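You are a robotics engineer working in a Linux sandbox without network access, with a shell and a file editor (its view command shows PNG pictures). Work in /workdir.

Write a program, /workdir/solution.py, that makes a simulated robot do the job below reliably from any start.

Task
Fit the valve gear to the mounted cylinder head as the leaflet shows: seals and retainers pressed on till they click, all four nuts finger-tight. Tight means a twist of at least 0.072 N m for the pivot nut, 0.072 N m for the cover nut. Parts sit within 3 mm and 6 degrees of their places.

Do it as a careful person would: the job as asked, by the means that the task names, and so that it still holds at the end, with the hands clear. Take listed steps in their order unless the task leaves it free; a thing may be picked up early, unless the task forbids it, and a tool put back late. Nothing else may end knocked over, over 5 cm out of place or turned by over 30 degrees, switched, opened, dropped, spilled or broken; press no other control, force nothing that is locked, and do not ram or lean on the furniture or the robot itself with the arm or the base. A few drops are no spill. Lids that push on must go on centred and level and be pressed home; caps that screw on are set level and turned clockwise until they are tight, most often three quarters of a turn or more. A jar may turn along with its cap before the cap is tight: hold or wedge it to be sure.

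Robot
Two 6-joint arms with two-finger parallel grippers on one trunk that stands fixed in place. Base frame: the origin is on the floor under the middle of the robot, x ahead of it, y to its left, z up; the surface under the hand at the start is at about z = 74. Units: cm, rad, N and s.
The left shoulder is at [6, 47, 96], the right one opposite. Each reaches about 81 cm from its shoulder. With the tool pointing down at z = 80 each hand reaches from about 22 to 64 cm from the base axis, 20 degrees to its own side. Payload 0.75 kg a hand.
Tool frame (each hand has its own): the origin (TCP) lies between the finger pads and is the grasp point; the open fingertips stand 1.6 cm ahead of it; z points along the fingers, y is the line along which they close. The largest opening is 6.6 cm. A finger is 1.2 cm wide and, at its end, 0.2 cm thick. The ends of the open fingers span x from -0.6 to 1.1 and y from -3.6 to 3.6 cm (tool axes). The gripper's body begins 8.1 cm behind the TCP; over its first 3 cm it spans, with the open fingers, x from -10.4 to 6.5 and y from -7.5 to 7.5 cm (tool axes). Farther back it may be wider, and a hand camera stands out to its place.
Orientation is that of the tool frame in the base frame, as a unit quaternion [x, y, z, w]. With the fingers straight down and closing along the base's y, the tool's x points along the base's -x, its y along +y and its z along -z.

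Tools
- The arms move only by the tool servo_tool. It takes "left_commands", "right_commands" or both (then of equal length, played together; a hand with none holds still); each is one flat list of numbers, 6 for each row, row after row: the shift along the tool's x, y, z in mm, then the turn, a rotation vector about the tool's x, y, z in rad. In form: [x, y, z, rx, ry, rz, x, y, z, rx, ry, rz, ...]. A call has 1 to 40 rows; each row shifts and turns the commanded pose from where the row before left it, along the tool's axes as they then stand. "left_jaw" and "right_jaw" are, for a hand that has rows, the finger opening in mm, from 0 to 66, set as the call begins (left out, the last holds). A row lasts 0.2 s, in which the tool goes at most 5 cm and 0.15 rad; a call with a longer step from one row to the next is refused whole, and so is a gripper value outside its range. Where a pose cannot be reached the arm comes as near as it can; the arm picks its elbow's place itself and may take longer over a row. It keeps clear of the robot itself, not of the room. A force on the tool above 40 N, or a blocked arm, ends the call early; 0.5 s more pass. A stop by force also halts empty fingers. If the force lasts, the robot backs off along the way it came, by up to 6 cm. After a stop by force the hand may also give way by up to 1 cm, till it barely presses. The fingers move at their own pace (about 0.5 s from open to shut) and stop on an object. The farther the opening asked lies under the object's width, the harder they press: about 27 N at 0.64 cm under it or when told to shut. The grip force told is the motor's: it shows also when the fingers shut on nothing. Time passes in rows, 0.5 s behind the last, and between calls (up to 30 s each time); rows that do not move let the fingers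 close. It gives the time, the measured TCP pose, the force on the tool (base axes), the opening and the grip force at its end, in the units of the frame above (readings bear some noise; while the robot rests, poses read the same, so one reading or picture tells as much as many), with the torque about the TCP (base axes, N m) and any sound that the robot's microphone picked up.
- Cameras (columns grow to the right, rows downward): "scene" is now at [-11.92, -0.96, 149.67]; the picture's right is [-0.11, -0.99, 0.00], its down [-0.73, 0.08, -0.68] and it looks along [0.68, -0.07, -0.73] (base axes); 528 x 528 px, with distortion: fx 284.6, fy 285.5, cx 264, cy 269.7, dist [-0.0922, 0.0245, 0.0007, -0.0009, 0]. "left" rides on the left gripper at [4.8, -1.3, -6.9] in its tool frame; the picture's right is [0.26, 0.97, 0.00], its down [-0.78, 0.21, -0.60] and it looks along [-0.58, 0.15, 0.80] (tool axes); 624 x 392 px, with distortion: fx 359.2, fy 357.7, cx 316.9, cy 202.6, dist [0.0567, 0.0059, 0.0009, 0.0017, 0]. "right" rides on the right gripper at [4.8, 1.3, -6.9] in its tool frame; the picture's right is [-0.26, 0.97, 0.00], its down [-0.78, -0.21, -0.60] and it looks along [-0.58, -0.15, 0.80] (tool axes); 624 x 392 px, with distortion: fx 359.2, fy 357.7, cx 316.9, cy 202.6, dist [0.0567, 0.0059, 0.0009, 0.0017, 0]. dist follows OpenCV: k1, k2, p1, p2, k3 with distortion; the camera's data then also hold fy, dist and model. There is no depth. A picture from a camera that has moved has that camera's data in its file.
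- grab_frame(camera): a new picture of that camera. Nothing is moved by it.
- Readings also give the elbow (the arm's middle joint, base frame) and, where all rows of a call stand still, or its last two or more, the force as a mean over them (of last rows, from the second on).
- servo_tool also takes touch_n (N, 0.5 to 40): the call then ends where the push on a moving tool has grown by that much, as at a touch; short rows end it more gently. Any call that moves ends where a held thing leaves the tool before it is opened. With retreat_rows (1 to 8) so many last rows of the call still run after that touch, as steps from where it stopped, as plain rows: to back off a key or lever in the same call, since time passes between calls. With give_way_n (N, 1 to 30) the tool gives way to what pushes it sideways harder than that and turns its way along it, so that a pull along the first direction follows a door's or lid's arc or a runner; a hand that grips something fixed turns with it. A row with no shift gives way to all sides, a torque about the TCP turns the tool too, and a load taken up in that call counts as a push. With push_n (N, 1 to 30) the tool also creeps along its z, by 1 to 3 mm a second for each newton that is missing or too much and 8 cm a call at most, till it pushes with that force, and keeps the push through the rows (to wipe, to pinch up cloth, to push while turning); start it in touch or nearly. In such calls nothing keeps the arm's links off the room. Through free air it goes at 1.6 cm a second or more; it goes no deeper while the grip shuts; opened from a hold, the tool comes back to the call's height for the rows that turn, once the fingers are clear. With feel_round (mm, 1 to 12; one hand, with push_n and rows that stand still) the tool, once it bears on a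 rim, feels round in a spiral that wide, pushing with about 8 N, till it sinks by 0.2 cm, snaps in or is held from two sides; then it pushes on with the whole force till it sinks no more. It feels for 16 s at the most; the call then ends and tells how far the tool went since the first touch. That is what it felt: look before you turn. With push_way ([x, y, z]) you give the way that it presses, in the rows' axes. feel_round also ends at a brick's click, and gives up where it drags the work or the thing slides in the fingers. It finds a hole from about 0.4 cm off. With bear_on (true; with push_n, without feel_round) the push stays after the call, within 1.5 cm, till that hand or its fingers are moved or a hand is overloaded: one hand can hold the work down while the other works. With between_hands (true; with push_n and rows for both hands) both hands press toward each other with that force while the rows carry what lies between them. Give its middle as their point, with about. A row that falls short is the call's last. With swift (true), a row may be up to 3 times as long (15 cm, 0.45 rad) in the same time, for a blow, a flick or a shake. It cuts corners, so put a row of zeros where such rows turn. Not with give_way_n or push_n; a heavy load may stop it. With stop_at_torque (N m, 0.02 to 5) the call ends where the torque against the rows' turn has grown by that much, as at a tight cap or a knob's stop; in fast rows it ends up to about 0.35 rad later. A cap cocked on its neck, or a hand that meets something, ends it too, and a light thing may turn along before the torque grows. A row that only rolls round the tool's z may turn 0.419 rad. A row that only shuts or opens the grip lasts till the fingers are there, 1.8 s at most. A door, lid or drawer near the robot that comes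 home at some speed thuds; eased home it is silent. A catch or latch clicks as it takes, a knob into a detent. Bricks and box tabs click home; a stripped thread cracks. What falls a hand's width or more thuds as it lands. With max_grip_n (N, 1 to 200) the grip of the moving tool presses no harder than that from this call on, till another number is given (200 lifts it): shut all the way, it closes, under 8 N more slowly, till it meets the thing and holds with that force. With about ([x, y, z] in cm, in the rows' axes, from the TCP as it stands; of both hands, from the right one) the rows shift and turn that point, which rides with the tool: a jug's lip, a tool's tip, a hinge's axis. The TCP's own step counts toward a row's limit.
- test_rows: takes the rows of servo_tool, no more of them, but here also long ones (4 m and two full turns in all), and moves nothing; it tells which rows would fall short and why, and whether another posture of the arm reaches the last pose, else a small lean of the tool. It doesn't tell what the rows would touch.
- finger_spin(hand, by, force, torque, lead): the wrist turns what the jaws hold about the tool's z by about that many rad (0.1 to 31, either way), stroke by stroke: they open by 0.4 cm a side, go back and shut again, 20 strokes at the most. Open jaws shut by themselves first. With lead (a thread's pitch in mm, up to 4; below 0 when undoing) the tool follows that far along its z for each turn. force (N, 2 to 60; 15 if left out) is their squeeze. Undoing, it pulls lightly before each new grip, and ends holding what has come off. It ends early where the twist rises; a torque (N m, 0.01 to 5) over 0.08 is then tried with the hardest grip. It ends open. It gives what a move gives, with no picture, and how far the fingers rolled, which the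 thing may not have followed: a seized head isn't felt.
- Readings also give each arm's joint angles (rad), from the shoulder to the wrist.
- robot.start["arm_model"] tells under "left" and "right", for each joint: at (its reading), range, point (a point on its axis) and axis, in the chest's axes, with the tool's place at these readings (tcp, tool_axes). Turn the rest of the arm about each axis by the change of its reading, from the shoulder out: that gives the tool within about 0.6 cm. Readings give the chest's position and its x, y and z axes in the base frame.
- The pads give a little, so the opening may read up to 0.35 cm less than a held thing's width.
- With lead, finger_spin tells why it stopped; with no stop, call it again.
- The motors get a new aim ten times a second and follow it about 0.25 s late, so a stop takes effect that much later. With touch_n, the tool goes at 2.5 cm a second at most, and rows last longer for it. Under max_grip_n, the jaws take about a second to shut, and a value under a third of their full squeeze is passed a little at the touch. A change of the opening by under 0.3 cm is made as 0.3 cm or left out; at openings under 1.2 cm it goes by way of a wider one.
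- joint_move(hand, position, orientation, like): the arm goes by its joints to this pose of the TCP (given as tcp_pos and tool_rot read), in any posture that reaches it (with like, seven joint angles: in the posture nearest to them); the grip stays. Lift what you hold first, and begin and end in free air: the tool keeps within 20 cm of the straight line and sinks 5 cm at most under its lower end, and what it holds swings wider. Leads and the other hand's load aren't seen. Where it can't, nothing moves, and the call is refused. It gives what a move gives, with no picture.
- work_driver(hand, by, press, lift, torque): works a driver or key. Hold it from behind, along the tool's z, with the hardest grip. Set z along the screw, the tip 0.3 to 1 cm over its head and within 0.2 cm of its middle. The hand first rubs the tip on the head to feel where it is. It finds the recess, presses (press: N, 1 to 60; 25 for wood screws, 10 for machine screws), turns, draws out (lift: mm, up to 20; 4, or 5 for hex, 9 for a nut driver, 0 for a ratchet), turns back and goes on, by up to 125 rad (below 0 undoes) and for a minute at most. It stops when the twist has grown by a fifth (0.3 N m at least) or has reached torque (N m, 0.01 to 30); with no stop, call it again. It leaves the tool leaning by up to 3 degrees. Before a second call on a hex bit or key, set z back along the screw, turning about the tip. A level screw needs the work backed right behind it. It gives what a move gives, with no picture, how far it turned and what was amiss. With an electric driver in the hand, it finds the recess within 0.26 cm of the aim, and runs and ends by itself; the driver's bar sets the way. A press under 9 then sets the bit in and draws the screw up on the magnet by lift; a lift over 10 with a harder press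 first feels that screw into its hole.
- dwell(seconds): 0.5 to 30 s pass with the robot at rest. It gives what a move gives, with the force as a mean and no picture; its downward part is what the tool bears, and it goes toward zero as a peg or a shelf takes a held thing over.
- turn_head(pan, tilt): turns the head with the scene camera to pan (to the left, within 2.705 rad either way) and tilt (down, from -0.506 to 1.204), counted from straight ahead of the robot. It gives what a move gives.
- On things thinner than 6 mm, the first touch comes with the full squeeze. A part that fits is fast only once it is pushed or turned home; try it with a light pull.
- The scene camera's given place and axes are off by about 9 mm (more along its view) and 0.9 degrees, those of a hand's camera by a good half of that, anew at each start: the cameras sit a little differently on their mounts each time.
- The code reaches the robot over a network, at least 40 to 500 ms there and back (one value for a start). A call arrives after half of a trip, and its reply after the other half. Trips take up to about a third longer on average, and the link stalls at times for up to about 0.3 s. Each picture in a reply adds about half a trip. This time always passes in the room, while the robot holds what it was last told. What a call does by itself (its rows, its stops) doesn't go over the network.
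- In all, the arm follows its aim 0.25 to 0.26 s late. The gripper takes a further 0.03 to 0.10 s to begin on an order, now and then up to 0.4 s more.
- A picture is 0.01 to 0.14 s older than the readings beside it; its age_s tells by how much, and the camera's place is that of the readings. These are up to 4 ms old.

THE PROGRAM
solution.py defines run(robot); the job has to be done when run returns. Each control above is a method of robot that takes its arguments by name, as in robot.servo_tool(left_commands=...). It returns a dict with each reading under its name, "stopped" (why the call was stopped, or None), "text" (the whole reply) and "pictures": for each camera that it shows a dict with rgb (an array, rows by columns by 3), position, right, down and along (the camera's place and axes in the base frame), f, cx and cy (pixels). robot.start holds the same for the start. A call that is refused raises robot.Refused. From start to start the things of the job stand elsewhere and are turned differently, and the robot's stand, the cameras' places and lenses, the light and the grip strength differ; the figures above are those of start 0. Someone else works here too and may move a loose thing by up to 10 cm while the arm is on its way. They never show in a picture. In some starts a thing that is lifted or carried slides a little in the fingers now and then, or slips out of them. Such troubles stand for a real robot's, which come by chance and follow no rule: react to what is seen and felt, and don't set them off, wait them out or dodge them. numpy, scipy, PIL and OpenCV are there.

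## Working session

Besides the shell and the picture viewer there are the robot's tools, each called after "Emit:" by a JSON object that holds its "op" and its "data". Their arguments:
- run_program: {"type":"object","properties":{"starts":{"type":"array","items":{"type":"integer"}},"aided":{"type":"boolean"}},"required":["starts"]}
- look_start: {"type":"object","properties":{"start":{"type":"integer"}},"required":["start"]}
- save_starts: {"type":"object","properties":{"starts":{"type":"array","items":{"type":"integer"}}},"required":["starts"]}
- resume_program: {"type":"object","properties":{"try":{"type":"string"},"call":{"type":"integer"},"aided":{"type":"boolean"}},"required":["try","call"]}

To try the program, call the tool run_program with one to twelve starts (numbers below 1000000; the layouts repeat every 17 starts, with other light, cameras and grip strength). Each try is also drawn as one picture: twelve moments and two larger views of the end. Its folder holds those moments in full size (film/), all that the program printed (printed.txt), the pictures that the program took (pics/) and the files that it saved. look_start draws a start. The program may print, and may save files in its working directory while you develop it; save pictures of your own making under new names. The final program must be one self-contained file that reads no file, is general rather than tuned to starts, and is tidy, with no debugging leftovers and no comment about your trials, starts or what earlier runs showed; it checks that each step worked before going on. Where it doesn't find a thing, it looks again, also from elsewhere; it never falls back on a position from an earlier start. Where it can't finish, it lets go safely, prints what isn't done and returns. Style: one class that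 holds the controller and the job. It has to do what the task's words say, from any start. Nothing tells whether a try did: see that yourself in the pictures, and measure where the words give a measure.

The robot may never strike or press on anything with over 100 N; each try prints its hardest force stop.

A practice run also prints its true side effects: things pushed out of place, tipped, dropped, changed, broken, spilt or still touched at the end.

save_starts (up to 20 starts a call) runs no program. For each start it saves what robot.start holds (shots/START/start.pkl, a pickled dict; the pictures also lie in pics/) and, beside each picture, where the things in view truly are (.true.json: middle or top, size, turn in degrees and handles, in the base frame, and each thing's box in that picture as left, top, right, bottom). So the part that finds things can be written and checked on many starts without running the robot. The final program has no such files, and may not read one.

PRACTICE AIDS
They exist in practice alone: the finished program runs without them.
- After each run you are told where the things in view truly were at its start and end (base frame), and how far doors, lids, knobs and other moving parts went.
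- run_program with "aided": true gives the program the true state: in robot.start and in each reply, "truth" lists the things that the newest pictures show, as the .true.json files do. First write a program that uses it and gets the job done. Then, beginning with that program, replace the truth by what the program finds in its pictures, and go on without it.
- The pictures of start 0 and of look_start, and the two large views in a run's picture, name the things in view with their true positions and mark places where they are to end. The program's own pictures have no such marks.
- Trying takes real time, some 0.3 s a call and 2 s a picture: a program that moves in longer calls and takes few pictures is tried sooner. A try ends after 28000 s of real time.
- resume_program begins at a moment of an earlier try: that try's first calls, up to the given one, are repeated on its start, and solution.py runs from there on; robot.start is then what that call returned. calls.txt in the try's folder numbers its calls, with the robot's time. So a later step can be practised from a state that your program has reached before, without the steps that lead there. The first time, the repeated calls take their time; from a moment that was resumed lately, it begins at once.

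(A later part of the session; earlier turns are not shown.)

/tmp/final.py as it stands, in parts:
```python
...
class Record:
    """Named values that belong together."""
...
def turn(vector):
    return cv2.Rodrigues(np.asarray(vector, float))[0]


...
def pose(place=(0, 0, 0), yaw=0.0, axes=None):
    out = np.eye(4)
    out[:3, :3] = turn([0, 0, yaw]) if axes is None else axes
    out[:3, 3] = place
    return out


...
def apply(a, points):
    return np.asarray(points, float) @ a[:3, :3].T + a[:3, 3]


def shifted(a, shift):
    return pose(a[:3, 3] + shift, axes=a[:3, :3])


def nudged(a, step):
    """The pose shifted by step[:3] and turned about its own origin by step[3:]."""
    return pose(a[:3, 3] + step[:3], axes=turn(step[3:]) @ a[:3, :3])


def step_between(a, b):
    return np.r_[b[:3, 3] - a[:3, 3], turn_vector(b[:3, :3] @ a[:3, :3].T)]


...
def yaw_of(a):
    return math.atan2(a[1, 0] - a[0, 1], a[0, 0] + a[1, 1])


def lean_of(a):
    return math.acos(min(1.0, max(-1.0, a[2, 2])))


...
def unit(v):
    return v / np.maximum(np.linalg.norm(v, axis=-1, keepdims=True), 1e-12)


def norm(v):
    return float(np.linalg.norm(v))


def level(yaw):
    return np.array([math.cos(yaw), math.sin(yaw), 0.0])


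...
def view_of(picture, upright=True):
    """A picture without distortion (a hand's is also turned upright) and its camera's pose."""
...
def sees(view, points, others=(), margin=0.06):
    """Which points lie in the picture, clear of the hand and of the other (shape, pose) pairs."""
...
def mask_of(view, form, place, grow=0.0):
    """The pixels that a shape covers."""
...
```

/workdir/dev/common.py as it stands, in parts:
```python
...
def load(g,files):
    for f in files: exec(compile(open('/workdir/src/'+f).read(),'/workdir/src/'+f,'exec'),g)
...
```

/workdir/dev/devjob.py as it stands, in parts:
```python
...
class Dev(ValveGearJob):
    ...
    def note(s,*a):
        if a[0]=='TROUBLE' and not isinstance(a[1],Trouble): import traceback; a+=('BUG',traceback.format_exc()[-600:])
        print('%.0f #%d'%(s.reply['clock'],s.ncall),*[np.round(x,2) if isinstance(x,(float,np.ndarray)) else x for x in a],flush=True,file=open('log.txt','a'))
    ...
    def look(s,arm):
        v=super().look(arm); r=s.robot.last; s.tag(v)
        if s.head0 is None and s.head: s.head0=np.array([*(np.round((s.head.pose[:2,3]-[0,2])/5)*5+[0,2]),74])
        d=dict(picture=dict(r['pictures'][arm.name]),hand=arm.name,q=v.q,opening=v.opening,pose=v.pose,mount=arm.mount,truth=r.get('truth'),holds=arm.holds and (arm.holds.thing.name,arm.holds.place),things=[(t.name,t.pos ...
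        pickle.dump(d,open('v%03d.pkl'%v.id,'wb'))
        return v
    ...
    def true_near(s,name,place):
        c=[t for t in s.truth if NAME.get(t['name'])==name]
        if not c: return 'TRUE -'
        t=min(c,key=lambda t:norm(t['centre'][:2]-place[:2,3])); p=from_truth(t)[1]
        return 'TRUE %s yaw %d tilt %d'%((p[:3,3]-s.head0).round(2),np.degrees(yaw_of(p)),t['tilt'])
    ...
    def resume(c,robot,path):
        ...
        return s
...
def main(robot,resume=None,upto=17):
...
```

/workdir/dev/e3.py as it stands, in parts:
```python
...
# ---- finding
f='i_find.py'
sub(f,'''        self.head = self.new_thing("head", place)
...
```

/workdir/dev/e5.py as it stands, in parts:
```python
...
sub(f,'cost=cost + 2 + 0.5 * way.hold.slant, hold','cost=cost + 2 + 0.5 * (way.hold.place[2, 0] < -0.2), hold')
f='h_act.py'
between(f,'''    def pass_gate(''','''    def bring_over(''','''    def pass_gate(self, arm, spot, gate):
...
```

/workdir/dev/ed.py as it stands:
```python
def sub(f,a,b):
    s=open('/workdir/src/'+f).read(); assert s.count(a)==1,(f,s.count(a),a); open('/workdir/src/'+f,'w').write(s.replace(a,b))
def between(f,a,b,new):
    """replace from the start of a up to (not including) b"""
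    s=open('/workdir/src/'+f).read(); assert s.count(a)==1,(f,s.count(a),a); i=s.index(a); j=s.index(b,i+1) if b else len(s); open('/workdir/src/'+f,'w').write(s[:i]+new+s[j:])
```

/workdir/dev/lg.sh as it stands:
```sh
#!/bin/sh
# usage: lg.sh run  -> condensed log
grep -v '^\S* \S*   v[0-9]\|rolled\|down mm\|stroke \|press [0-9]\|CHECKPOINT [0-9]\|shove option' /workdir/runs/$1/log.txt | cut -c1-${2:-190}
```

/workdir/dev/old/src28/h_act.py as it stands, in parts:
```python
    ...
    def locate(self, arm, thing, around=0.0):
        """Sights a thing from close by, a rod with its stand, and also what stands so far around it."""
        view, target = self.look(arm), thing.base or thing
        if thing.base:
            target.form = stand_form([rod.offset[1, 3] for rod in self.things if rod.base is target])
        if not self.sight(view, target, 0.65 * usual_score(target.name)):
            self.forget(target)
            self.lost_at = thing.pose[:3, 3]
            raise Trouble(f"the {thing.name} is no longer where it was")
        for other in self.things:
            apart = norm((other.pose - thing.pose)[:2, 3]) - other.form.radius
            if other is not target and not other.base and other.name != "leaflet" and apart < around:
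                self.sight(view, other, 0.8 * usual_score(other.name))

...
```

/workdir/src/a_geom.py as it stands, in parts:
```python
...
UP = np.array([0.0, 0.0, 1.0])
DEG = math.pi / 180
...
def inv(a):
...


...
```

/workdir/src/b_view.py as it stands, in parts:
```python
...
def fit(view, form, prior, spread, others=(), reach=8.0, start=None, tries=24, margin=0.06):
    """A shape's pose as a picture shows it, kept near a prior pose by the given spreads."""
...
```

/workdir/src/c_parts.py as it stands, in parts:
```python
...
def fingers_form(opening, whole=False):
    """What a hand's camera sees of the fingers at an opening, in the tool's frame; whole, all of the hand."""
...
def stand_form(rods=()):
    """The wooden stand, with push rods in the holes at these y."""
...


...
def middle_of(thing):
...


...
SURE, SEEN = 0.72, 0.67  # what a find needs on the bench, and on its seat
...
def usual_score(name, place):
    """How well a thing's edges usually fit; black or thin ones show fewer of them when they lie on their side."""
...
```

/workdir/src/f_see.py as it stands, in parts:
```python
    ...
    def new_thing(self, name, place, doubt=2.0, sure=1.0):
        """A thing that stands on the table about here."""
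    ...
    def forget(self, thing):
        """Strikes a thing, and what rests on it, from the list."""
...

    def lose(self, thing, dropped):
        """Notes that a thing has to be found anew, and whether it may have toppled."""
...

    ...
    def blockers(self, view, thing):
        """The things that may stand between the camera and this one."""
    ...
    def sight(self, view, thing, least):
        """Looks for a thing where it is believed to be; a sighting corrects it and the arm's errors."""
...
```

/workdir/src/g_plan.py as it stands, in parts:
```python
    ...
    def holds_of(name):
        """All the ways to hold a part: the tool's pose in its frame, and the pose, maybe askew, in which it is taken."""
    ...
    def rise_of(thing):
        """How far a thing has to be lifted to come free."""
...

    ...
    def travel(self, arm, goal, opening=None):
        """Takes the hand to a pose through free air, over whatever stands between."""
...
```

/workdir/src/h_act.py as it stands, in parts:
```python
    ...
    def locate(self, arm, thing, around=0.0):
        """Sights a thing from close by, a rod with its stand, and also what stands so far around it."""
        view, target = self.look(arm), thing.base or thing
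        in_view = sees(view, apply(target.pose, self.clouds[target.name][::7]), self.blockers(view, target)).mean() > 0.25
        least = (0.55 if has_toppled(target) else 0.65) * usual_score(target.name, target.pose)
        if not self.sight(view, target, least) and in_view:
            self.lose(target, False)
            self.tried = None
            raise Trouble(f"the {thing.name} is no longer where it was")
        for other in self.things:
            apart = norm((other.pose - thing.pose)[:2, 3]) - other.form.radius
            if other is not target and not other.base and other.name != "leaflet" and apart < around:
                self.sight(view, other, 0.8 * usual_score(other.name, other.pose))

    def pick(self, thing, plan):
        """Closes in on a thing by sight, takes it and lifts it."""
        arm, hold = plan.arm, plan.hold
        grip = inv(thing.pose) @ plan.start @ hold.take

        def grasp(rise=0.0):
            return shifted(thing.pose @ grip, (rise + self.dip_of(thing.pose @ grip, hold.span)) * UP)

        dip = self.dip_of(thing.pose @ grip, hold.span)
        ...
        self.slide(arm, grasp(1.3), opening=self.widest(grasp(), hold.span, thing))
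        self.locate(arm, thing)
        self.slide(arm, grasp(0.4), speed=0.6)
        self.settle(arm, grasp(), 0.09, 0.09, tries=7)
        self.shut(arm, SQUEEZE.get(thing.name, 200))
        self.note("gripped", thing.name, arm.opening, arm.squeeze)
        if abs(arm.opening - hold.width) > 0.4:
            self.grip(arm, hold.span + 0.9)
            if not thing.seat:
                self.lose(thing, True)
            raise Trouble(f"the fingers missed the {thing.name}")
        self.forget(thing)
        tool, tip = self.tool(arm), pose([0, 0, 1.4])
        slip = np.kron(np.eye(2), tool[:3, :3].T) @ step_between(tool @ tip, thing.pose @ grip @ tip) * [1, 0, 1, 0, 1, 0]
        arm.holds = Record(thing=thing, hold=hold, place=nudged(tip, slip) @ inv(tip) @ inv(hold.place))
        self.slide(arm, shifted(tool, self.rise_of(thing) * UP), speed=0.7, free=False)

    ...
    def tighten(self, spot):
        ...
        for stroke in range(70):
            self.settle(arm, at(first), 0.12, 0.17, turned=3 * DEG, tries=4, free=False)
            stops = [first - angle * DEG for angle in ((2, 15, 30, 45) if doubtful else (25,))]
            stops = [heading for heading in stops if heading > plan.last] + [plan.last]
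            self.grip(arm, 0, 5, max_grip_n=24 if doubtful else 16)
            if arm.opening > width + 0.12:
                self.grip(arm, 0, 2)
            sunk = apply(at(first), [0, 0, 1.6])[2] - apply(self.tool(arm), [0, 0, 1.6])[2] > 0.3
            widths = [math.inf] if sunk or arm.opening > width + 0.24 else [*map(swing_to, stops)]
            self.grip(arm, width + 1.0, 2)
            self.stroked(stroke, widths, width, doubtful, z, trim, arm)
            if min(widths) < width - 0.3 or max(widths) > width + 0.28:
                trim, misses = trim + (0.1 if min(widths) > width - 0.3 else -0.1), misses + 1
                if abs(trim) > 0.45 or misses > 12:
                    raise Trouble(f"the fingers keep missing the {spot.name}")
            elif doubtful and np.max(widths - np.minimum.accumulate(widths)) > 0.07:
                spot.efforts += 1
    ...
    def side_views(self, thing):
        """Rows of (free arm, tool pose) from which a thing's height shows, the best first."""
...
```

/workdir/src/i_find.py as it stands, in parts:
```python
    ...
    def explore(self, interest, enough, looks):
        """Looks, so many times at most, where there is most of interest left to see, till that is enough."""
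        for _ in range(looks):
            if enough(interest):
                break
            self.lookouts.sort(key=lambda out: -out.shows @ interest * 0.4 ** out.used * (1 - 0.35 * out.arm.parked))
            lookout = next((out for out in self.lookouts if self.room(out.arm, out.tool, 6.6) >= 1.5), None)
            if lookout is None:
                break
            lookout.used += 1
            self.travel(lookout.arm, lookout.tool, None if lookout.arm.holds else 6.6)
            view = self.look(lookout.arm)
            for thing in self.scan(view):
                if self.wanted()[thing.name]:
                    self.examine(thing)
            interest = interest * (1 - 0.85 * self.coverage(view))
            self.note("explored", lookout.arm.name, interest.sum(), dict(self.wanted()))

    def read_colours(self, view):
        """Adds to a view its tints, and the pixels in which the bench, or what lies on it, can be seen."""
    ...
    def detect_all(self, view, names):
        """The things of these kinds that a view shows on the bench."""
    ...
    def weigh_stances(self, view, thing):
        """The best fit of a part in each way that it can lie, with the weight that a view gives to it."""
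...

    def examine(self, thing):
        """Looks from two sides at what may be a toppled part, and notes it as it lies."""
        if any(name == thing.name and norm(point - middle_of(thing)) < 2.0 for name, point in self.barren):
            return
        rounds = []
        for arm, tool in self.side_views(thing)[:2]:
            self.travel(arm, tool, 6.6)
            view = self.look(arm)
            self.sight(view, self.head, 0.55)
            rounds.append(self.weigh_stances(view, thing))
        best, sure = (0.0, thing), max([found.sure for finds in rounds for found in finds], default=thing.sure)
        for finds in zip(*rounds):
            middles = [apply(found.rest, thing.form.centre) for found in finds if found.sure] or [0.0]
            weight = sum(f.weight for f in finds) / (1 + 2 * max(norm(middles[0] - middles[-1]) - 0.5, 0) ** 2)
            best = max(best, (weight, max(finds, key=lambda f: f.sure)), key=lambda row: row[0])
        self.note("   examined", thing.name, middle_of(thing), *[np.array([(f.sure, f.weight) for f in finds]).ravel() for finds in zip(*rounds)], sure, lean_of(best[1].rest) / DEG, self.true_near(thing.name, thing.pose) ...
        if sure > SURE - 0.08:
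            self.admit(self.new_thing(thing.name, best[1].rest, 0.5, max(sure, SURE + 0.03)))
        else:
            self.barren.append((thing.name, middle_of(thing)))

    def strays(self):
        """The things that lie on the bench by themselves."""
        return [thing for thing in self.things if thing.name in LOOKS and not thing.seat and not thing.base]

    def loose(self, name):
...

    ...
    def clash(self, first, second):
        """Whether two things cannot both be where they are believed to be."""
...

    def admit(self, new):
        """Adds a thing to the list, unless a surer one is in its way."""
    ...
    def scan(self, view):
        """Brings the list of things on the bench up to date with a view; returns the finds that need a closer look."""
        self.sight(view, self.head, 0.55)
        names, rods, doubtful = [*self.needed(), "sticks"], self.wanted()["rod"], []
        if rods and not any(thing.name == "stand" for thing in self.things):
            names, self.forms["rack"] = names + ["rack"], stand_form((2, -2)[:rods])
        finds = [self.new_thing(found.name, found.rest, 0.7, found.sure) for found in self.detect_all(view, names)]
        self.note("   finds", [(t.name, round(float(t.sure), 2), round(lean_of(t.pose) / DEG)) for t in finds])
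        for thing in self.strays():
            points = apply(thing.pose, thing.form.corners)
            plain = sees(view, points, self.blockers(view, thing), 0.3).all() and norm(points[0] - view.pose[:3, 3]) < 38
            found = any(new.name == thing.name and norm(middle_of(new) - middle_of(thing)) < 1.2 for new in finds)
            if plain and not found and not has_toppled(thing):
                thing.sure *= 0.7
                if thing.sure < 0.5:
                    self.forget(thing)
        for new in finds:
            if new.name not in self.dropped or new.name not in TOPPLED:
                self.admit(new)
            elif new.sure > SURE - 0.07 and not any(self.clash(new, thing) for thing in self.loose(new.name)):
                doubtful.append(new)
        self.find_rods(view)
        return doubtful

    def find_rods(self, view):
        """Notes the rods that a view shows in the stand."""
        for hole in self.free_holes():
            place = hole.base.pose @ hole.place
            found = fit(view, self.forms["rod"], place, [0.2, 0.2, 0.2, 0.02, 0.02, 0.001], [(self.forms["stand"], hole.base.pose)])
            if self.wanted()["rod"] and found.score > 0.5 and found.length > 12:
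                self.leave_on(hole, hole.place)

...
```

View /tmp/m.png

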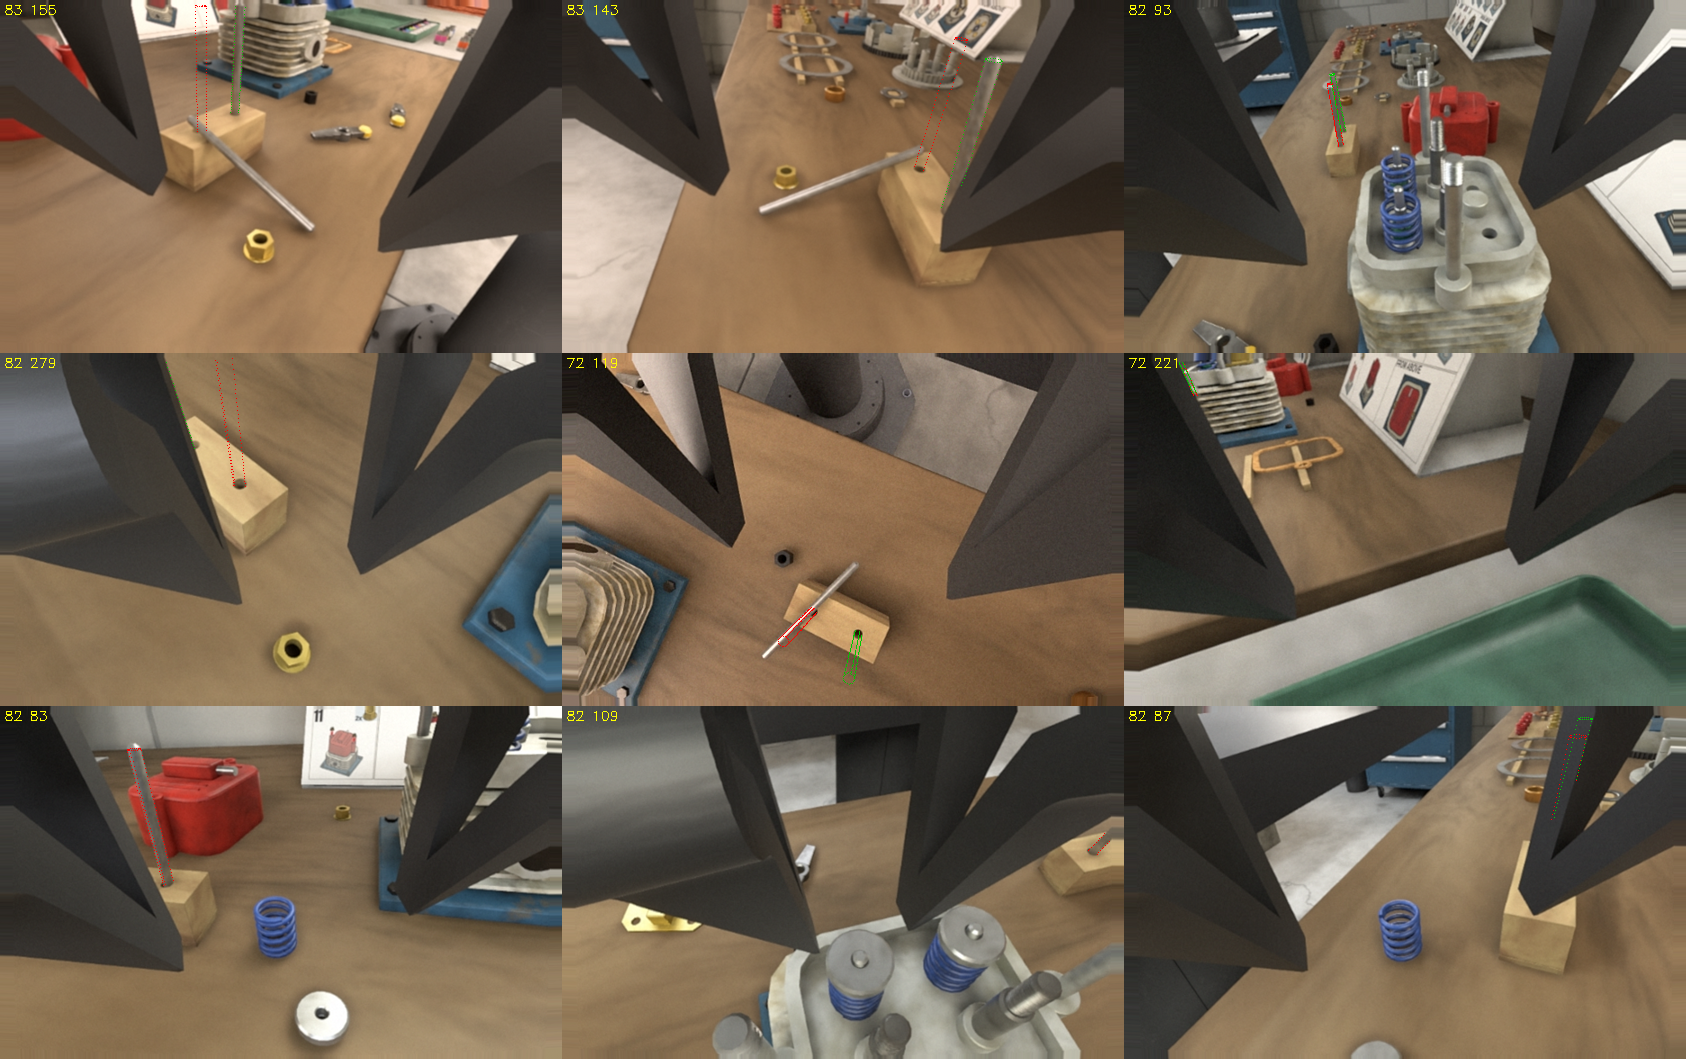

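```bash
cd /workdir; python3 - <<'E'
import sys; sys.path.insert(0,'dev')
from ed import *
sub('i_find.py','''                    self.examine(thing)
''','''                    self.examine(thing, view)
''')
between('i_find.py','''    def examine(self, thing):''','''    def strays(self):''','''    def likeliest_stance(self, thing, views):
        """The toppled or upright part that these views show best."""
        rounds = [self.weigh_stances(view, thing) for view in views]
        best, sure = (0.0, thing), max([found.sure for finds in rounds for found in finds], default=thing.sure)
        for finds in zip(*rounds):
            middles = [apply(found.rest, thing.form.centre) for found in finds if found.sure] or [0.0]
            weight = sum(f.weight for f in finds) / (1 + 2 * max(norm(middles[0] - middles[-1]) - 0.5, 0) ** 2)
            best = max(best, (weight, max(finds, key=lambda f: f.sure)), key=lambda row: row[0])
        return self.new_thing(thing.name, best[1].rest, 0.5, sure)

    def trace_rod(self, rod, views):
        """Of the rods that the first view shows on the same line, flat, raised or leaning, the one that all views show best."""
        middle, along, half = middle_of(rod), rod.pose[:3, 2], rod.form.centre[2]
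        ray = views[0].pose[:3, 3] - middle
        pivot, places = unit(np.cross(along, ray)), []
        for shift in np.arange(-4, 4.1, 1.0):
            places += [shifted(rod.pose, shift * along + ray * height / ray[2]) for height in (0, 0.9, 3.4)]
            for side, angle in itertools.product((1, -1), np.arange(4, 50, 4) * DEG):
                axes = turn(pivot * (side * angle + (side < 0) * math.pi)) @ rod.pose[:3, :3]
                places.append(pose(middle + (shift - side * half) * along, axes=axes))
        for view in views:
            self.read_colours(view)

        def worth(place, view, spread, tries):
            found = fit(view, rod.form, place, spread, self.blockers(view, Record(form=rod.form, pose=place)), 6, tries=tries)
            inner = mask_of(view, rod.form, found.pose, -0.04) & view.open
            found.sure = found.score / usual_score("rod", place) * min(view.tints["steel"][inner].sum() / (0.3 * inner.sum() + 1), 1)
            found.worth = (found.sure - 0.6) * found.length * norm(place[:3, 3] - view.pose[:3, 3])
            return found

        spread = np.array([0.2, 0.2, 0.15, 0.025, 0.025, 0.025])
        rows = [[worth(place, view, spread, 4) for view in views] for place in places]
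        place, fits = max(zip(places, rows), key=lambda row: sum(f.worth for f in row[1]) * (0.9 + 0.1 * (row[0][2, 2] < 0.02)))
        info = np.diag(spread ** -2) + sum(f.info for f in fits)
        place = nudged(place, np.linalg.solve(info, sum(f.info @ step_between(place, f.measured) for f in fits)))
        found = self.new_thing("rod", place, 0.5, sorted(f.sure for f in fits)[-min(2, len(fits))])
        found.spread[2:] = 0.1, 0.03, 0.03, 0.1
        return found

    def examine(self, thing, first):
        """Looks from two more sides at what may be a toppled part, and notes it as it lies."""
        if any(name == thing.name and norm(point - middle_of(thing)) < 2.0 for name, point in self.barren):
            return
        views = []
        for arm, tool in self.side_views(thing)[:2]:
            self.travel(arm, tool, 6.6)
            views.append(self.look(arm))
            self.sight(views[-1], self.head, 0.55)
        found = self.trace_rod(thing, [first, *views]) if thing.name == "rod" else self.likeliest_stance(thing, views)
        self.note("   examined", thing.name, middle_of(thing), middle_of(found), found.sure, lean_of(found.pose) / DEG, self.true_near(thing.name, thing.pose))
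        if found.sure > SURE - 0.08:
            found.sure = max(found.sure, SURE + 0.03)
            self.admit(found)
        else:
            self.barren.append((thing.name, middle_of(thing)))

''')
sub('i_find.py','''            elif new.sure > SURE - 0.07 and not any(self.clash(new, thing) for thing in self.loose(new.name)):
                doubtful.append(new)
''','''            elif not any(self.clash(new, thing) for thing in self.loose(new.name)):
                doubtful += [new] * bool(new.sure > SURE - 0.07 or new.name == "rod")
''')
sub('i_find.py','''found.score > 0.5 and found.length > 12:''','''found.score > 0.55 + 0.1 * min(self.shunned["rod"], 2) and found.length > 16:''')
sub('h_act.py','''            if not thing.seat:
                self.lose(thing, True)
''','''            self.shunned[thing.name] += 1
            if not thing.seat:
                self.lose(thing, True)
''')
sub('h_act.py','''        for other in self.things:
            apart = norm((other.pose - thing.pose)[:2, 3]) - other.form.radius
''','''        if thing.base:
            self.find_lean(view, thing)
        for other in self.things:
            apart = norm((other.pose - thing.pose)[:2, 3]) - other.form.radius
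''')
sub('h_act.py','''    def pick(self, thing, plan):''','''    def find_lean(self, view, rod):
        """Finds how a rod leans within the play of its hole in the stand."""
        upright, block = rod.base.pose @ pose(rod.offset[:3, 3]), [(self.forms["stand"], rod.base.pose)]
        leans = [np.zeros(3)] + [level(angle * DEG) * 2.5 * DEG for angle in range(0, 360, 45)]
        fits = [fit(view, rod.form, upright, [0.05, 0.05, 0.03, 2 * DEG, 2 * DEG, 0.001], block, 5,
                    upright @ pose(axes=turn(lean)), 6) for lean in leans]
        found = max(fits, key=lambda f: (f.score - 0.4) * f.length - 0.5 * f.surprise ** 2)
        if found.score > 0.6 and found.length > 12:
            rod.offset = pose(rod.offset[:3, 3], axes=(inv(rod.base.pose) @ found.pose)[:3, :3])
            rod.pose = rod.base.pose @ rod.offset
        self.note("   lean", found.score, found.length, lean_of(found.pose) / DEG, self.true_near("rod", rod.pose))

    def pick(self, thing, plan):''')
sub('h_act.py','''shifted(tool, self.rise_of(thing) * UP), speed=0.7''','''shifted(tool, self.rise_of(thing) * (thing.pose[:3, 2] if thing.base else UP)), speed=0.7''')
E
cat > /tmp/t11.py <<'E'
import sys; sys.path.insert(0,'/workdir/dev')
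exec(open('/workdir/dev/devjob.py').read())
Dev.note=lambda s,*a: print(*[np.round(x,2) if isinstance(x,(float,np.ndarray)) else x for x in a])
def getview(J,run,k):
    d=pickle.load(open('/workdir/runs/%s/v%03d.pkl'%(run,k),'rb')); v=view_of(d['picture']); v.pose=d['pose']; v.held=[(fingers_form(round(d['opening'],2)),inv(d['mount']))]
    v.arm=[a for a in J.arms if a.name==d['hand']][0]; v.q=d['q']; v.opening=d['opening']; v.truth=d['truth']; v.things=d['things']; J.truth=d['truth']; return v
if __name__=='__main__':
  for run,ck,sets in (('045_start83','t13',[]),('045_start72','t03',[]),('045_start82','08',[])):
    J=Dev.resume(Record(start={'clock':0}),'/workdir/runs/%s/ck_%s.pkl'%(run,ck))
    for t in J.things:
        if t.name=='stand': t.form=stand_form()
    for t in J.loose('rod'): J.forget(t)
    J.dropped.add('rod')
    L=open('/workdir/runs/%s/log.txt'%run).read().split('\n'); last=[]
    for l in L:
        w=l.split()
        if len(w)>3 and w[2][0]=='v' and w[2][1:].isdigit() and (not last or last[-1]!=int(w[2][1:])): last.append(int(w[2][1:]))
        if 'examined rod' in l and len(sets)<4: sets.append(last[-3:])
    for ks in sets:
        vs=[getview(J,run,k) for k in ks]; t=time.time()
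        finds=[J.new_thing(f.name,f.rest,.7,f.sure) for f in J.detect_all(vs[0],['rod'])]
        for th in finds:
            f=J.trace_rod(th,vs); print(run,ks,round(th.sure,2),middle_of(th).round(1),'->',middle_of(f).round(1),'lean',round(lean_of(f.pose)/DEG),'sure %.2f'%f.sure,[(t['centre'],t['tilt']) for t in vs[0].truth if t['name']=='push rod' and t['tilt']>9],round(time.time()-t,1))
  for run,ck,ks in (('045_start82','08',(83,169,170)),('045_start83','07',(94,95,109,111,112)),('045_start72','07',(86,87))):
    J=Dev.resume(Record(start={'clock':0}),'/workdir/runs/%s/ck_%s.pkl'%(run,ck))
    for k in ks:
        v=getview(J,run,k); P=[q for n,q in v.things if n=='stand'][0]; s=fit(v,stand_form(),P,[.4,.4,.1,.01,.01,.05]); base=Record(pose=s.pose)
        for y in (2,-2):
            print(run,k,y,end=' '); J.find_lean(v,Record(form=J.forms['rod'],base=base,offset=pose([0,y,.4]),pose=s.pose@pose([0,y,.4])))
E
OMP_NUM_THREADS=1 python3 /tmp/t11.py
```

```text
045_start83 [141, 142, 143] 0.78 [35.5 46.2 74.3] -> [36.  46.4 76.5] lean 66 sure 0.85 [([35.7, 46.4, 76.3], 67)] 8.2
045_start83 [145, 146, 147] 0.82 [35.7 46.1 74.3] -> [35.5 46.4 76.3] lean 67 sure 0.93 [([35.7, 46.4, 76.3], 67)] 7.8
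045_start83 [149, 150, 151] 0.68 [35.2 46.6 74.3] -> [35.6 46.5 76.3] lean 66 sure 0.86 [([35.7, 46.4, 76.3], 67)] 8.2
045_start83 [153, 154, 155] 0.82 [33.2 46.4 74.3] -> [35.7 46.4 76.4] lean 66 sure 0.85 [([35.7, 46.4, 76.3], 67)] 8.0
045_start72 [82, 83, 84] 0.66 [39.9 26.2 74.3] -> [40.5 27.2 77.5] lean 90 sure 1.03 [([40.4, 26.8, 77.7], 90)] 8.3
045_start72 [149, 150, 151] 0.69 [ 55.9 -32.4  74.3] -> [ 51.5 -32.4  76.4] lean 65 sure 0.00 [([40.4, 26.8, 77.7], 90)] 8.1
045_start72 [157, 158, 159] 0.58 [37.4 26.7 74.3] -> [40.3 27.6 77.7] lean 90 sure 1.02 [([40.4, 26.8, 77.7], 90)] 8.1
045_start82 [178, 179, 180] 0.97 [35.5  4.3 74.3] -> [35.4  4.3 74.6] lean 90 sure 0.96 [([35.9, 4.2, 74.3], 90)] 7.9
045_start82 [202, 203, 204] 0.98 [52.1 -6.  74.3] -> [51.8 -6.1 74.8] lean 91 sure 0.87 [([52.0, -6.3, 74.9], 84)] 8.5
045_start82 83 2    lean 0.76 102.09 3.62 TRUE [-9.3 19.9  0.4] yaw 9 tilt 3
045_start82 83 -2    lean 0.0 0.0 0.41 TRUE [-9.5 24.   0.4] yaw 0 tilt 0
045_start82 169 2    lean 0.36 17.37 1.88 TRUE [-9.5 24.   0.4] yaw 0 tilt 0
045_start82 169 -2    lean 0.78 24.82 0.09 TRUE [-9.5 24.   0.4] yaw 0 tilt 0
045_start82 170 2    lean 0.2 44.28 2.67 TRUE [-9.5 24.   0.4] yaw 0 tilt 0
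045_start82 170 -2    lean 0.8 34.41 0.38 TRUE [-9.5 24.   0.4] yaw 0 tilt 0
045_start83 94 2    lean 0.69 22.07 0.17 TRUE [-9.5 24.   0.4] yaw 0 tilt 0
045_start83 94 -2    lean 0.7 23.93 0.14 TRUE [-9.5 20.   0.4] yaw 0 tilt 0
045_start83 95 2    lean 0.7 37.01 0.13 TRUE [-9.5 24.   0.4] yaw 0 tilt 0
045_start83 95 -2    lean 0.77 46.4 0.07 TRUE [-9.5 20.   0.4] yaw 0 tilt 0
045_start83 109 2    lean 0.27 38.73 2.73 TRUE [-9.5 20.   0.4] yaw 0 tilt 0
045_start83 109 -2    lean 0.76 49.72 0.25 TRUE [-9.5 20.   0.4] yaw 0 tilt 0
045_start83 111 2    lean 0.28 46.44 0.94 TRUE [-9.5 20.   0.4] yaw 0 tilt 0
045_start83 111 -2    lean 0.65 37.08 0.28 TRUE [-9.5 20.   0.4] yaw 0 tilt 0
045_start83 112 2    lean 0.0 0.0 0.06 TRUE [-9.5 20.   0.4] yaw 0 tilt 0
045_start83 112 -2    lean 0.7 37.24 0.2 TRUE [-9.5 20.   0.4] yaw 0 tilt 0
045_start72 86 2    lean 0.0 0.0 0.2 TRUE [-9.6 19.8  3.3] yaw -21 tilt 90
045_start72 86 -2    lean 0.78 46.14 0.29 TRUE [-9.5 24.   0.4] yaw 0 tilt 0
045_start72 87 2    lean 0.0 0.0 1.52 TRUE [-9.6 19.8  3.3] yaw -21 tilt 90
045_start72 87 -2    lean 0.62 49.52 1.26 TRUE [-9.5 24.   0.4] yaw 0 tilt 0
```

```bash
cd /workdir; python3 - <<'E'
import sys; sys.path.insert(0,'dev')
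from ed import *
sub('h_act.py','''upright, block = rod.base.pose @ pose(rod.offset[:3, 3]), [''','''upright, block = rod.base.pose @ pose(rod.offset[:3, 3], yaw_of(rod.offset)), [''')
E
for r in runs/045_*; do echo $r $(tail -1 $r/log.txt) $(stat -c %y $r/v001.jpg | cut -c12-19) $(stat -c %y $r/log.txt | cut -c12-19); done; grep -h 'CHECKPOINT 0[45]' runs/045_start72/log.txt; grep -h 'CHECKPOINT 12' runs/045_start84/log.txt; grep -h 'CHECKPOINT t13' runs/045_start83/log.txt
```

```text
runs/045_start69 2279 #1035 cpu 236.69 06:28:56 07:21:18
runs/045_start70 3328 #1527 cpu 193.5 06:29:41 07:45:47
runs/045_start71 52 #19 cpu 14.49 06:28:56 06:29:56
runs/045_start72 2221 #807 cpu 446.89 06:29:39 07:15:33
runs/045_start73 2907 #1064 cpu 546.73 06:29:46 07:39:06
runs/045_start75 3115 #1275 cpu 237.55 06:28:57 07:40:52
runs/045_start76 1382 #543 cpu 198.08 06:29:26 06:58:24
runs/045_start77 2983 #1364 cpu 186.31 06:29:26 07:36:36
runs/045_start81 2521 #1163 cpu 194.15 06:28:53 07:24:15
runs/045_start82 4032 #1539 cpu 909.2 06:29:39 08:05:46
runs/045_start83 1841 #695 cpu 551.63 06:29:19 07:12:19
runs/045_start84 3927 #1933 cpu 374.7 06:28:55 08:03:50
442 #190 CHECKPOINT 04 call 190
500 #229 CHECKPOINT 05 call 229
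1542 #715 CHECKPOINT 12 call 715
1722 #675 CHECKPOINT t13 call 675
```

```bash
cd /workdir; python3 - <<'E'
import sys; sys.path.insert(0,'dev')
from ed import *
sub('h_act.py','''arm.opening > width + 0.24 else''','''arm.opening > width + 0.22 else''')
E
cat > solution.py <<'E'
import os; os.environ['OMP_NUM_THREADS']=os.environ['OPENBLAS_NUM_THREADS']='1'
exec(open('/workdir/dev/devjob.py').read())
cv2.setNumThreads(1)
def run(robot):
    c=robot.start['clock']
    if c<600: main(robot,'045_start72/ck_05.pkl',6)
    elif c<1600: main(robot,'045_start84/ck_12.pkl',13)
    else: main(robot,'045_start83/ck_t13.pkl',9)
E
```

```text
(no output)
```

Emit:
{"op": "resume_program", "data": {"try": "045_start72", "call": 229, "aided": true}}

```text
start 72: the program ran to its end; ended at 890 s after 136 calls; force stops 0; side effects: none; picture: runs/046_start72/film.png
truly, at the start (base frame, cm): valve spring middle [31.4, 24.4, 75.5], turned 92.0 degrees; push rod middle [40.5, 31.0, 79.8], turned -90.0 degrees; rocker arm middle [28.6, 1.9, 74.5], turned 4.0 degrees; valve spring middle [47.2, 16.1, 75.5], turned -112.0 degrees; push rod middle [40.5, 27.0, 79.8], turned -90.0 degrees; rocker arm middle [44.3, -7.1, 74.5], turned -13.0 degrees; guide plate middle [39.8, 0.5, 74.8], turned -10.0 degrees; cork gasket middle [56.0, -9.4, 74.6], turned -88.0 degrees; rocker cover middle [57.7, 36.0, 77.5], turned -26.0 degrees; stem seal middle [32.3, 28.9, 74.4], turned 76.0 degrees; stem seal middle [39.3, -23.4, 74.4], turned -28.0 degrees; spring retainer middle [61.4, 4.8, 74.4], turned 159.0 degrees; spring retainer middle [38.6, 14.7, 74.4], turned -39.0 degrees; pivot nut middle [61.2, 17.7, 74.6], turned 8.0 degrees; pivot nut middle [38.1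, 22.3, 74.6], turned -36.0 degrees; cover nut middle [37.6, -17.5, 74.5], turned -139.0 degrees
truly, at the end (base frame, cm): valve spring middle [47.8, 9.2, 83.9], turned -37.0 degrees; push rod middle [40.5, 31.0, 79.8], turned -90.0 degrees; rocker arm middle [28.6, 1.9, 74.5], turned 4.0 degrees; valve spring middle [47.8, 4.8, 83.9], turned -32.0 degrees; push rod middle [40.4, 27.2, 79.8], turned -102.0 degrees; rocker arm middle [44.3, -7.1, 74.5], turned -13.0 degrees; guide plate middle [39.8, 0.5, 74.8], turned -10.0 degrees; cork gasket middle [56.0, -9.4, 74.6], turned -88.0 degrees; rocker cover middle [57.7, 36.0, 77.5], turned -26.0 degrees; spring retainer middle [47.8, 4.8, 85.6], turned 33.0 degrees; spring retainer middle [47.8, 9.2, 85.6], turned -39.0 degrees; cover nut middle [37.6, -17.5, 74.5], turned -139.0 degrees; orange banded socket middle [31.3, -45.5, 75.5], turned -90.0 degrees; green banded socket middle [31.3, -51.1, 75.5], turned -90.0 degrees; pink banded socket middle [36.7, -48.3, 75.5], turned -90.0 degrees; black banded socket middle [31.3, -56.7, 75.5], turned -90.0 degrees
```

```bash
cd /workdir; r=$(ls runs | tail -1); echo $r; sh dev/lg.sh $r 170; grep ' stand score\| rod score' runs/$r/log.txt | cut -c1-120 | head -20
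```

```text
046_start72
500 #229 SHOVE retainer [61.54  5.53] [ 0.05 -4.5   0.  ] left rod 35.0 True
500 #229   before TRUE [-2.2  2.2 11.1] yaw 51 tilt 0
536 #231    lean 0.76 27.12 0.16 TRUE [-9.5 20.   0.4] yaw 0 tilt 0
538 #233    lean 0.77 37.94 0.32 TRUE [-9.5 20.   0.4] yaw 0 tilt 0
544 #237 gripped rod 0.48 32.2
573 #249    finds [('sticks', 0.65, 0), ('retainer', 0.88, 0)]
573 #249 explored left 98.46 {}
573 #249   after TRUE [11.1 -5.3  0. ] yaw -115 tilt 0 expected [11.38 -2.01]
609 #255     over 3.40 mm [ 0.  -0.4] z 3.78 deg [-0.1 -0.1 -0. ] F [-8.  5. -0.] w 0.48
626 #259     past mm [ 3.4 -2.5] z 3.37 deg [-1.3 -2.7  0.1] F [-6.  4. 10.] w 0.48 TRUE [-9.6 20.1  3.4] yaw 1 tilt 3
633 #265     over 3.40 mm [-0.7  0.1] z 3.67 deg [0.2 0.2 0.1] F [ 2. -2.  1.] w 0.48
649 #269     past mm [-0.6 -0.3] z 2.5 deg [0.1 0.9 0.1] F [-8.  4.  1.] w 0.48 TRUE [-9.5 20.   2.4] yaw 3 tilt 1
657 #273 SHOVE retainer [61.26  2.35] [ 0.05 -4.5   0.  ] left rod 40.0 False
657 #273   before TRUE [11.1 -5.3  0. ] yaw -115 tilt 0
680 #275    lean 0.87 48.66 0.81 TRUE [-9.5 19.9  0.4] yaw 3 tilt 0
682 #277    lean 0.89 66.79 1.08 TRUE [-9.5 19.9  0.4] yaw 3 tilt 0
687 #281 gripped rod 0.48 32.6
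722 #291    finds [('sticks', 0.88, 0), ('gasket', 0.81, 0), ('cover nut', 1.09, 0), ('retainer', 0.91, 0)]
722 #291 explored left 103.51 {}
722 #291   after TRUE [11.8 -8.2  0. ] yaw -103 tilt 0 expected [11.03 -9.11]
759 #301     over 3.40 mm [-0.2 -0.7] z 3.74 deg [ 0.  -0.2 -0.1] F [ 5. -5. -3.] w 0.48
775 #305     past mm [ 0.7 -1.8] z 2.74 deg [-1.3 -0.6 -0.4] F [-3.  2. -2.] w 0.48 TRUE [-9.5 20.   2.7] yaw -13 tilt 1
784 #310 PLAN retainer [62.16 -0.53] right t45 A c6.2 at[0. 0.] h40>-170 STAGE [28.55 -9.44]
803 #320 gripped retainer 2.24 32.0
823 #328 PLAN retainer [28.55 -9.44] left t10 B c0.5 at[0. 0.] h-90>-19 
842 #337 gripped retainer 2.27 32.2
861 #347     over 12.30 mm [-0.3  0.5] z 12.48 deg [ 0.1  0.1 -0. ] F [-4.  5. -0.] w 2.27
863 #350     past mm [0.3 0.4] z 11.86 deg [ 0.1 -1.  -0.1] F [-7.  8. -1.] w 2.27 TRUE [-2.2 -2.2 11.9] yaw 123 tilt 1
868 #352 PRESS left 345 10.0
877 #360   !! servo_tool ['heard: snap']
883 #363 DONE retainer TRUE [-2.2 -2.2 11.1] yaw 123 tilt 0
889 #365 FINISHED
889 #365 cpu 110.38
536 #231   v65 stand score 0.76 len 155 sur 1.3 mm [-1.  -0.2 -1. ] deg [-0.1  0.4  0. ]
538 #233   v66 stand score 0.88 len 155 sur 1.2 mm [-0.3 -0.  -1.4] deg [-0.1  0.3  0. ]
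552 #240   v67 rod score 0.89 len 23 sur 0.3 mm [-0.3  0.1  0.2] deg [0.  0.2 0. ]
573 #249   v68 rod score 0.80 len 22 sur 1.1 mm [ 3.6 -2.8  1.1] deg [-1.6 -2.   0. ]
573 #250   v69 rod score 0.81 len 23 sur 0.5 mm [ 1.1 -1.2  0.5] deg [-0.6 -0.6 -0.1]
605 #252   v70 rod score 0.89 len 23 sur 1.3 mm [ 4.7 -2.4  0. ] deg [-1.3 -2.5 -0. ]
605 #252   v70 stand score 0.91 len 91 sur 1.1 mm [-0.5  0.2 -1.4] deg [-0.2  0.3 -0. ]
607 #254   v71 rod score 0.90 len 23 sur 0.1 mm [ 0.5 -0.3  0. ] deg [-0.1 -0.3  0. ]
607 #254   v71 stand score 0.90 len 92 sur 1.2 mm [-0.2 -0.1 -1.5] deg [-0.1  0.3  0. ]
626 #259   v72 rod score 0.84 len 23 sur 1.5 mm [-5.   2.4  0.9] deg [1.4 3.  0.1]
626 #259   v72 stand score 0.91 len 95 sur 1.0 mm [-0.2  0.3 -1.3] deg [-0.   0.3  0.1]
628 #261   v73 rod score 0.89 len 23 sur 0.4 mm [-0.3  0.5  0.4] deg [0.3 0.2 0. ]
628 #261   v73 stand score 0.90 len 90 sur 1.2 mm [-0.3  0.3 -1.7] deg [ 0.   0.3 -0. ]
649 #269   v74 rod score 0.86 len 23 sur 0.7 mm [ 1.6 -0.7  0.4] deg [-0.4 -1.   0.1]
649 #269   v74 stand score 0.92 len 106 sur 1.3 mm [-0.4  0.3 -1.4] deg [-0.1  0.3  0. ]
680 #275   v75 stand score 0.94 len 64 sur 1.0 mm [ 0.3  0.1 -0.9] deg [ 0.1  0.2 -0.1]
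682 #277   v76 stand score 0.90 len 123 sur 1.1 mm [ 0.1  0.1 -0.8] deg [-0.2  0.  -0.1]
699 #284   v77 rod score 0.92 len 57 sur 1.5 mm [ 3.3 -5.  -0.5] deg [-2.8 -2.   0.1]
722 #291   v78 rod score 0.88 len 57 sur 0.2 mm [-0.  -0.2  0.1] deg [-0.  -0.1 -0.1]
722 #292   v79 rod score 0.87 len 57 sur 0.1 mm [0.1 0.1 0.2] deg [ 0.  -0.1  0. ]
```

```bash
cd /workdir; cat > /tmp/t12.py <<'E'
import sys; sys.path.insert(0,'/workdir/dev')
exec(open('/workdir/dev/devjob.py').read())
for run in ('72','83','70'):
  J=Dev.resume(Record(start={'clock':0}),'/workdir/runs/045_start%s/ck_07.pkl'%run)
  for arm in J.arms:
    out=[]
    for hold in J.holds_of('rod'):
        view = Record(**{**vars(arm.view), "pose": hold.place @ arm.mount, "held": [(fingers_form(0.5), inv(arm.mount))]})
        out.append('%d%s:%d'%(round(180-lean_of(hold.place)/DEG),'AB'[int(hold.place[2,0]>0)],sees(view,np.outer(np.arange(0,8),UP),margin=0.05).sum()))
    print(run,arm.name,' '.join(sorted(out,key=lambda s:('B' in s,int(s.split(':')[0][:-1])))))
E
OMP_NUM_THREADS=1 python3 /tmp/t12.py; cat dev/plantest.py | head -40
```

```text
72 left 0A:8 5A:8 10A:8 15A:8 20A:7 25A:6 30A:5 35A:4 40A:4 45A:4 50A:3 55A:3 60A:3 65A:3 70A:3 75A:3 0B:8 5B:8 10B:8 15B:7 20B:5 25B:1 30B:0 35B:0 40B:0 45B:0 50B:0 55B:0 60B:0 65B:0 70B:0 75B:0
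72 right 0A:8 5A:8 10A:8 15A:7 20A:6 25A:5 30A:4 35A:3 40A:3 45A:3 50A:2 55A:2 60A:2 65A:2 70A:2 75A:2 0B:8 5B:8 10B:7 15B:6 20B:3 25B:0 30B:0 35B:0 40B:0 45B:0 50B:0 55B:0 60B:0 65B:0 70B:0 75B:0
83 left 0A:8 5A:8 10A:8 15A:8 20A:7 25A:5 30A:5 35A:4 40A:4 45A:3 50A:3 55A:3 60A:3 65A:2 70A:2 75A:2 0B:8 5B:8 10B:7 15B:6 20B:5 25B:0 30B:0 35B:0 40B:0 45B:0 50B:0 55B:0 60B:0 65B:0 70B:0 75B:0
83 right 0A:8 5A:8 10A:8 15A:8 20A:8 25A:6 30A:5 35A:5 40A:4 45A:4 50A:3 55A:3 60A:3 65A:3 70A:3 75A:3 0B:8 5B:8 10B:8 15B:7 20B:5 25B:1 30B:0 35B:0 40B:0 45B:0 50B:0 55B:0 60B:0 65B:0 70B:0 75B:0
70 left 0A:8 5A:8 10A:8 15A:7 20A:6 25A:5 30A:4 35A:4 40A:3 45A:3 50A:3 55A:2 60A:2 65A:2 70A:2 75A:2 0B:8 5B:8 10B:8 15B:7 20B:3 25B:1 30B:1 35B:1 40B:2 45B:2 50B:3 55B:3 60B:2 65B:1 70B:1 75B:1
70 right 0A:8 5A:8 10A:8 15A:6 20A:5 25A:4 30A:4 35A:3 40A:3 45A:2 50A:2 55A:2 60A:2 65A:2 70A:2 75A:2 0B:8 5B:8 10B:7 15B:6 20B:3 25B:1 30B:1 35B:1 40B:1 45B:1 50B:1 55B:1 60B:1 65B:1 70B:1 75B:0
exec(open('/workdir/dev/devjob.py').read())
def truth_of(k):
    T={}
    for f in glob.glob(f'/workdir/shots/{k}/pics/*.true.json'):
        d=json.load(open(f)); T.update({str(t['centre']):t for t in (d if isinstance(d,list) else d.get('things',d))})
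    for r in glob.glob('/workdir/runs/01[46]_start*'):
        if int(r.split('start')[1])%17==k:
            for f in sorted(glob.glob(r+'/v*.pkl'))[:8 if '014' in r else 99]: T.update({str(t['centre']):t for t in Loader(open(f,'rb')).load()['truth']})
    out=[]
    for t in T.values():
        if not any(o['name']==t['name'] and norm(np.subtract(o['centre'],t['centre']))<1 for o in out): out.append(t)
    return out
def setup(k):
    J=ValveGearJob(Record(start=pickle.load(open(f'/workdir/shots/{k}/start.pkl','rb')))); J.note=lambda *a:None
    R=truth_of(k); T=[from_truth(t) for t in R if t['name'] in NAME]; rods=[p[:3,3] for n,p in T if n=='rod']; c=np.mean(rods,0); c[2]=74
    if len(rods)==1: c[1]=round((c[1]-22-2)/5)*5+24
    J.head=J.new_thing('head',pose(c+[9.5,-22,0])); J.things=[J.head,J.new_thing('stand',pose(c)),J.new_thing('sticks',J.head.pose@pose([3.1,-20.5,0]))]+[J.new_thing(n,p) for n,p in T]
    view=view_of(J.robot.start['pictures']['scene'],False); f=fit(view,head_form(),J.head.pose,[1.5,1.5,1,.02,.02,.02],reach=8); view.pose=J.head.pose@inv(f.pose)@view.pose
    b=J.spot_in_scene(view,"leaflet",[J.head.pose@pose([x,y,0],yaw*DEG) for x in(22,30) for y in(-12,0,12) for yaw in range(-20,21,4)],[2,2,.3,.01,.01,.1],24)
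    J.things.append(J.new_thing('leaflet',b.pose))
    for t in J.things:
        if t.name=='rod': t.base=J.things[1]; t.offset=inv(t.base.pose)@t.pose
    J.seats=assembly(J.head)
    for a in J.arms: a.view=view_of(J.robot.start['pictures'][a.name])
    return J
if __name__=='__main__':
  for k in map(int,sys.argv[1:]):
    J=setup(k); print('== layout',k,J.head.pose[:2,3],len(J.things)-4,'parts'); T0=time.time()
    for step in [J.seats]:
        for spot in step:
            c=[t for t in J.things if t.name==spot.name and t.seat is None]
            if not c: t=J.new_thing(spot.name,J.head.pose@spot.place); t.seat=spot; J.things.append(t); continue
            thing=max(c,key=lambda t:t.pose[1,3]*np.sign(spot.place[1,3])); out=''; t0=time.time(); at=thing.pose[:2,3]-J.head.pose[:2,3]; worst=0
            for leg in range(3):
                p=J.plan_carry(thing,spot)
                if p is None: out+=' NONE yaw %d'%np.degrees(yaw_of(thing.pose)); worst=99; break
                over=(p.hold.place[2,0]>0); tl=np.pi-lean_of(p.hold.place); hd=lambda P:round(np.degrees(bearing((P@p.hold.place)[:3,0]*(1 if over else -1)))); worst=max(worst,p.cost-2.5*(not p.final))
                out+=' [%s t%d %s c%.1f at%s h%d>%d'%(p.arm.name[0],round(tl/DEG),'AB'[int(over)]+' skew'*(p.hold.span>p.hold.width),p.cost,apply(p.hold.place,[0,0,1.6])[:2].round(1),hd(p.start),hd(p.end))
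                if p.final: out+=' drop %.1f]'%(J.depth_for(p.end,p.hold.place,p.hold.width,spot,thing)[0]-spot.place[2,3]); break
                out+=' STAGE]'; thing.pose=p.end; thing.base=None
```

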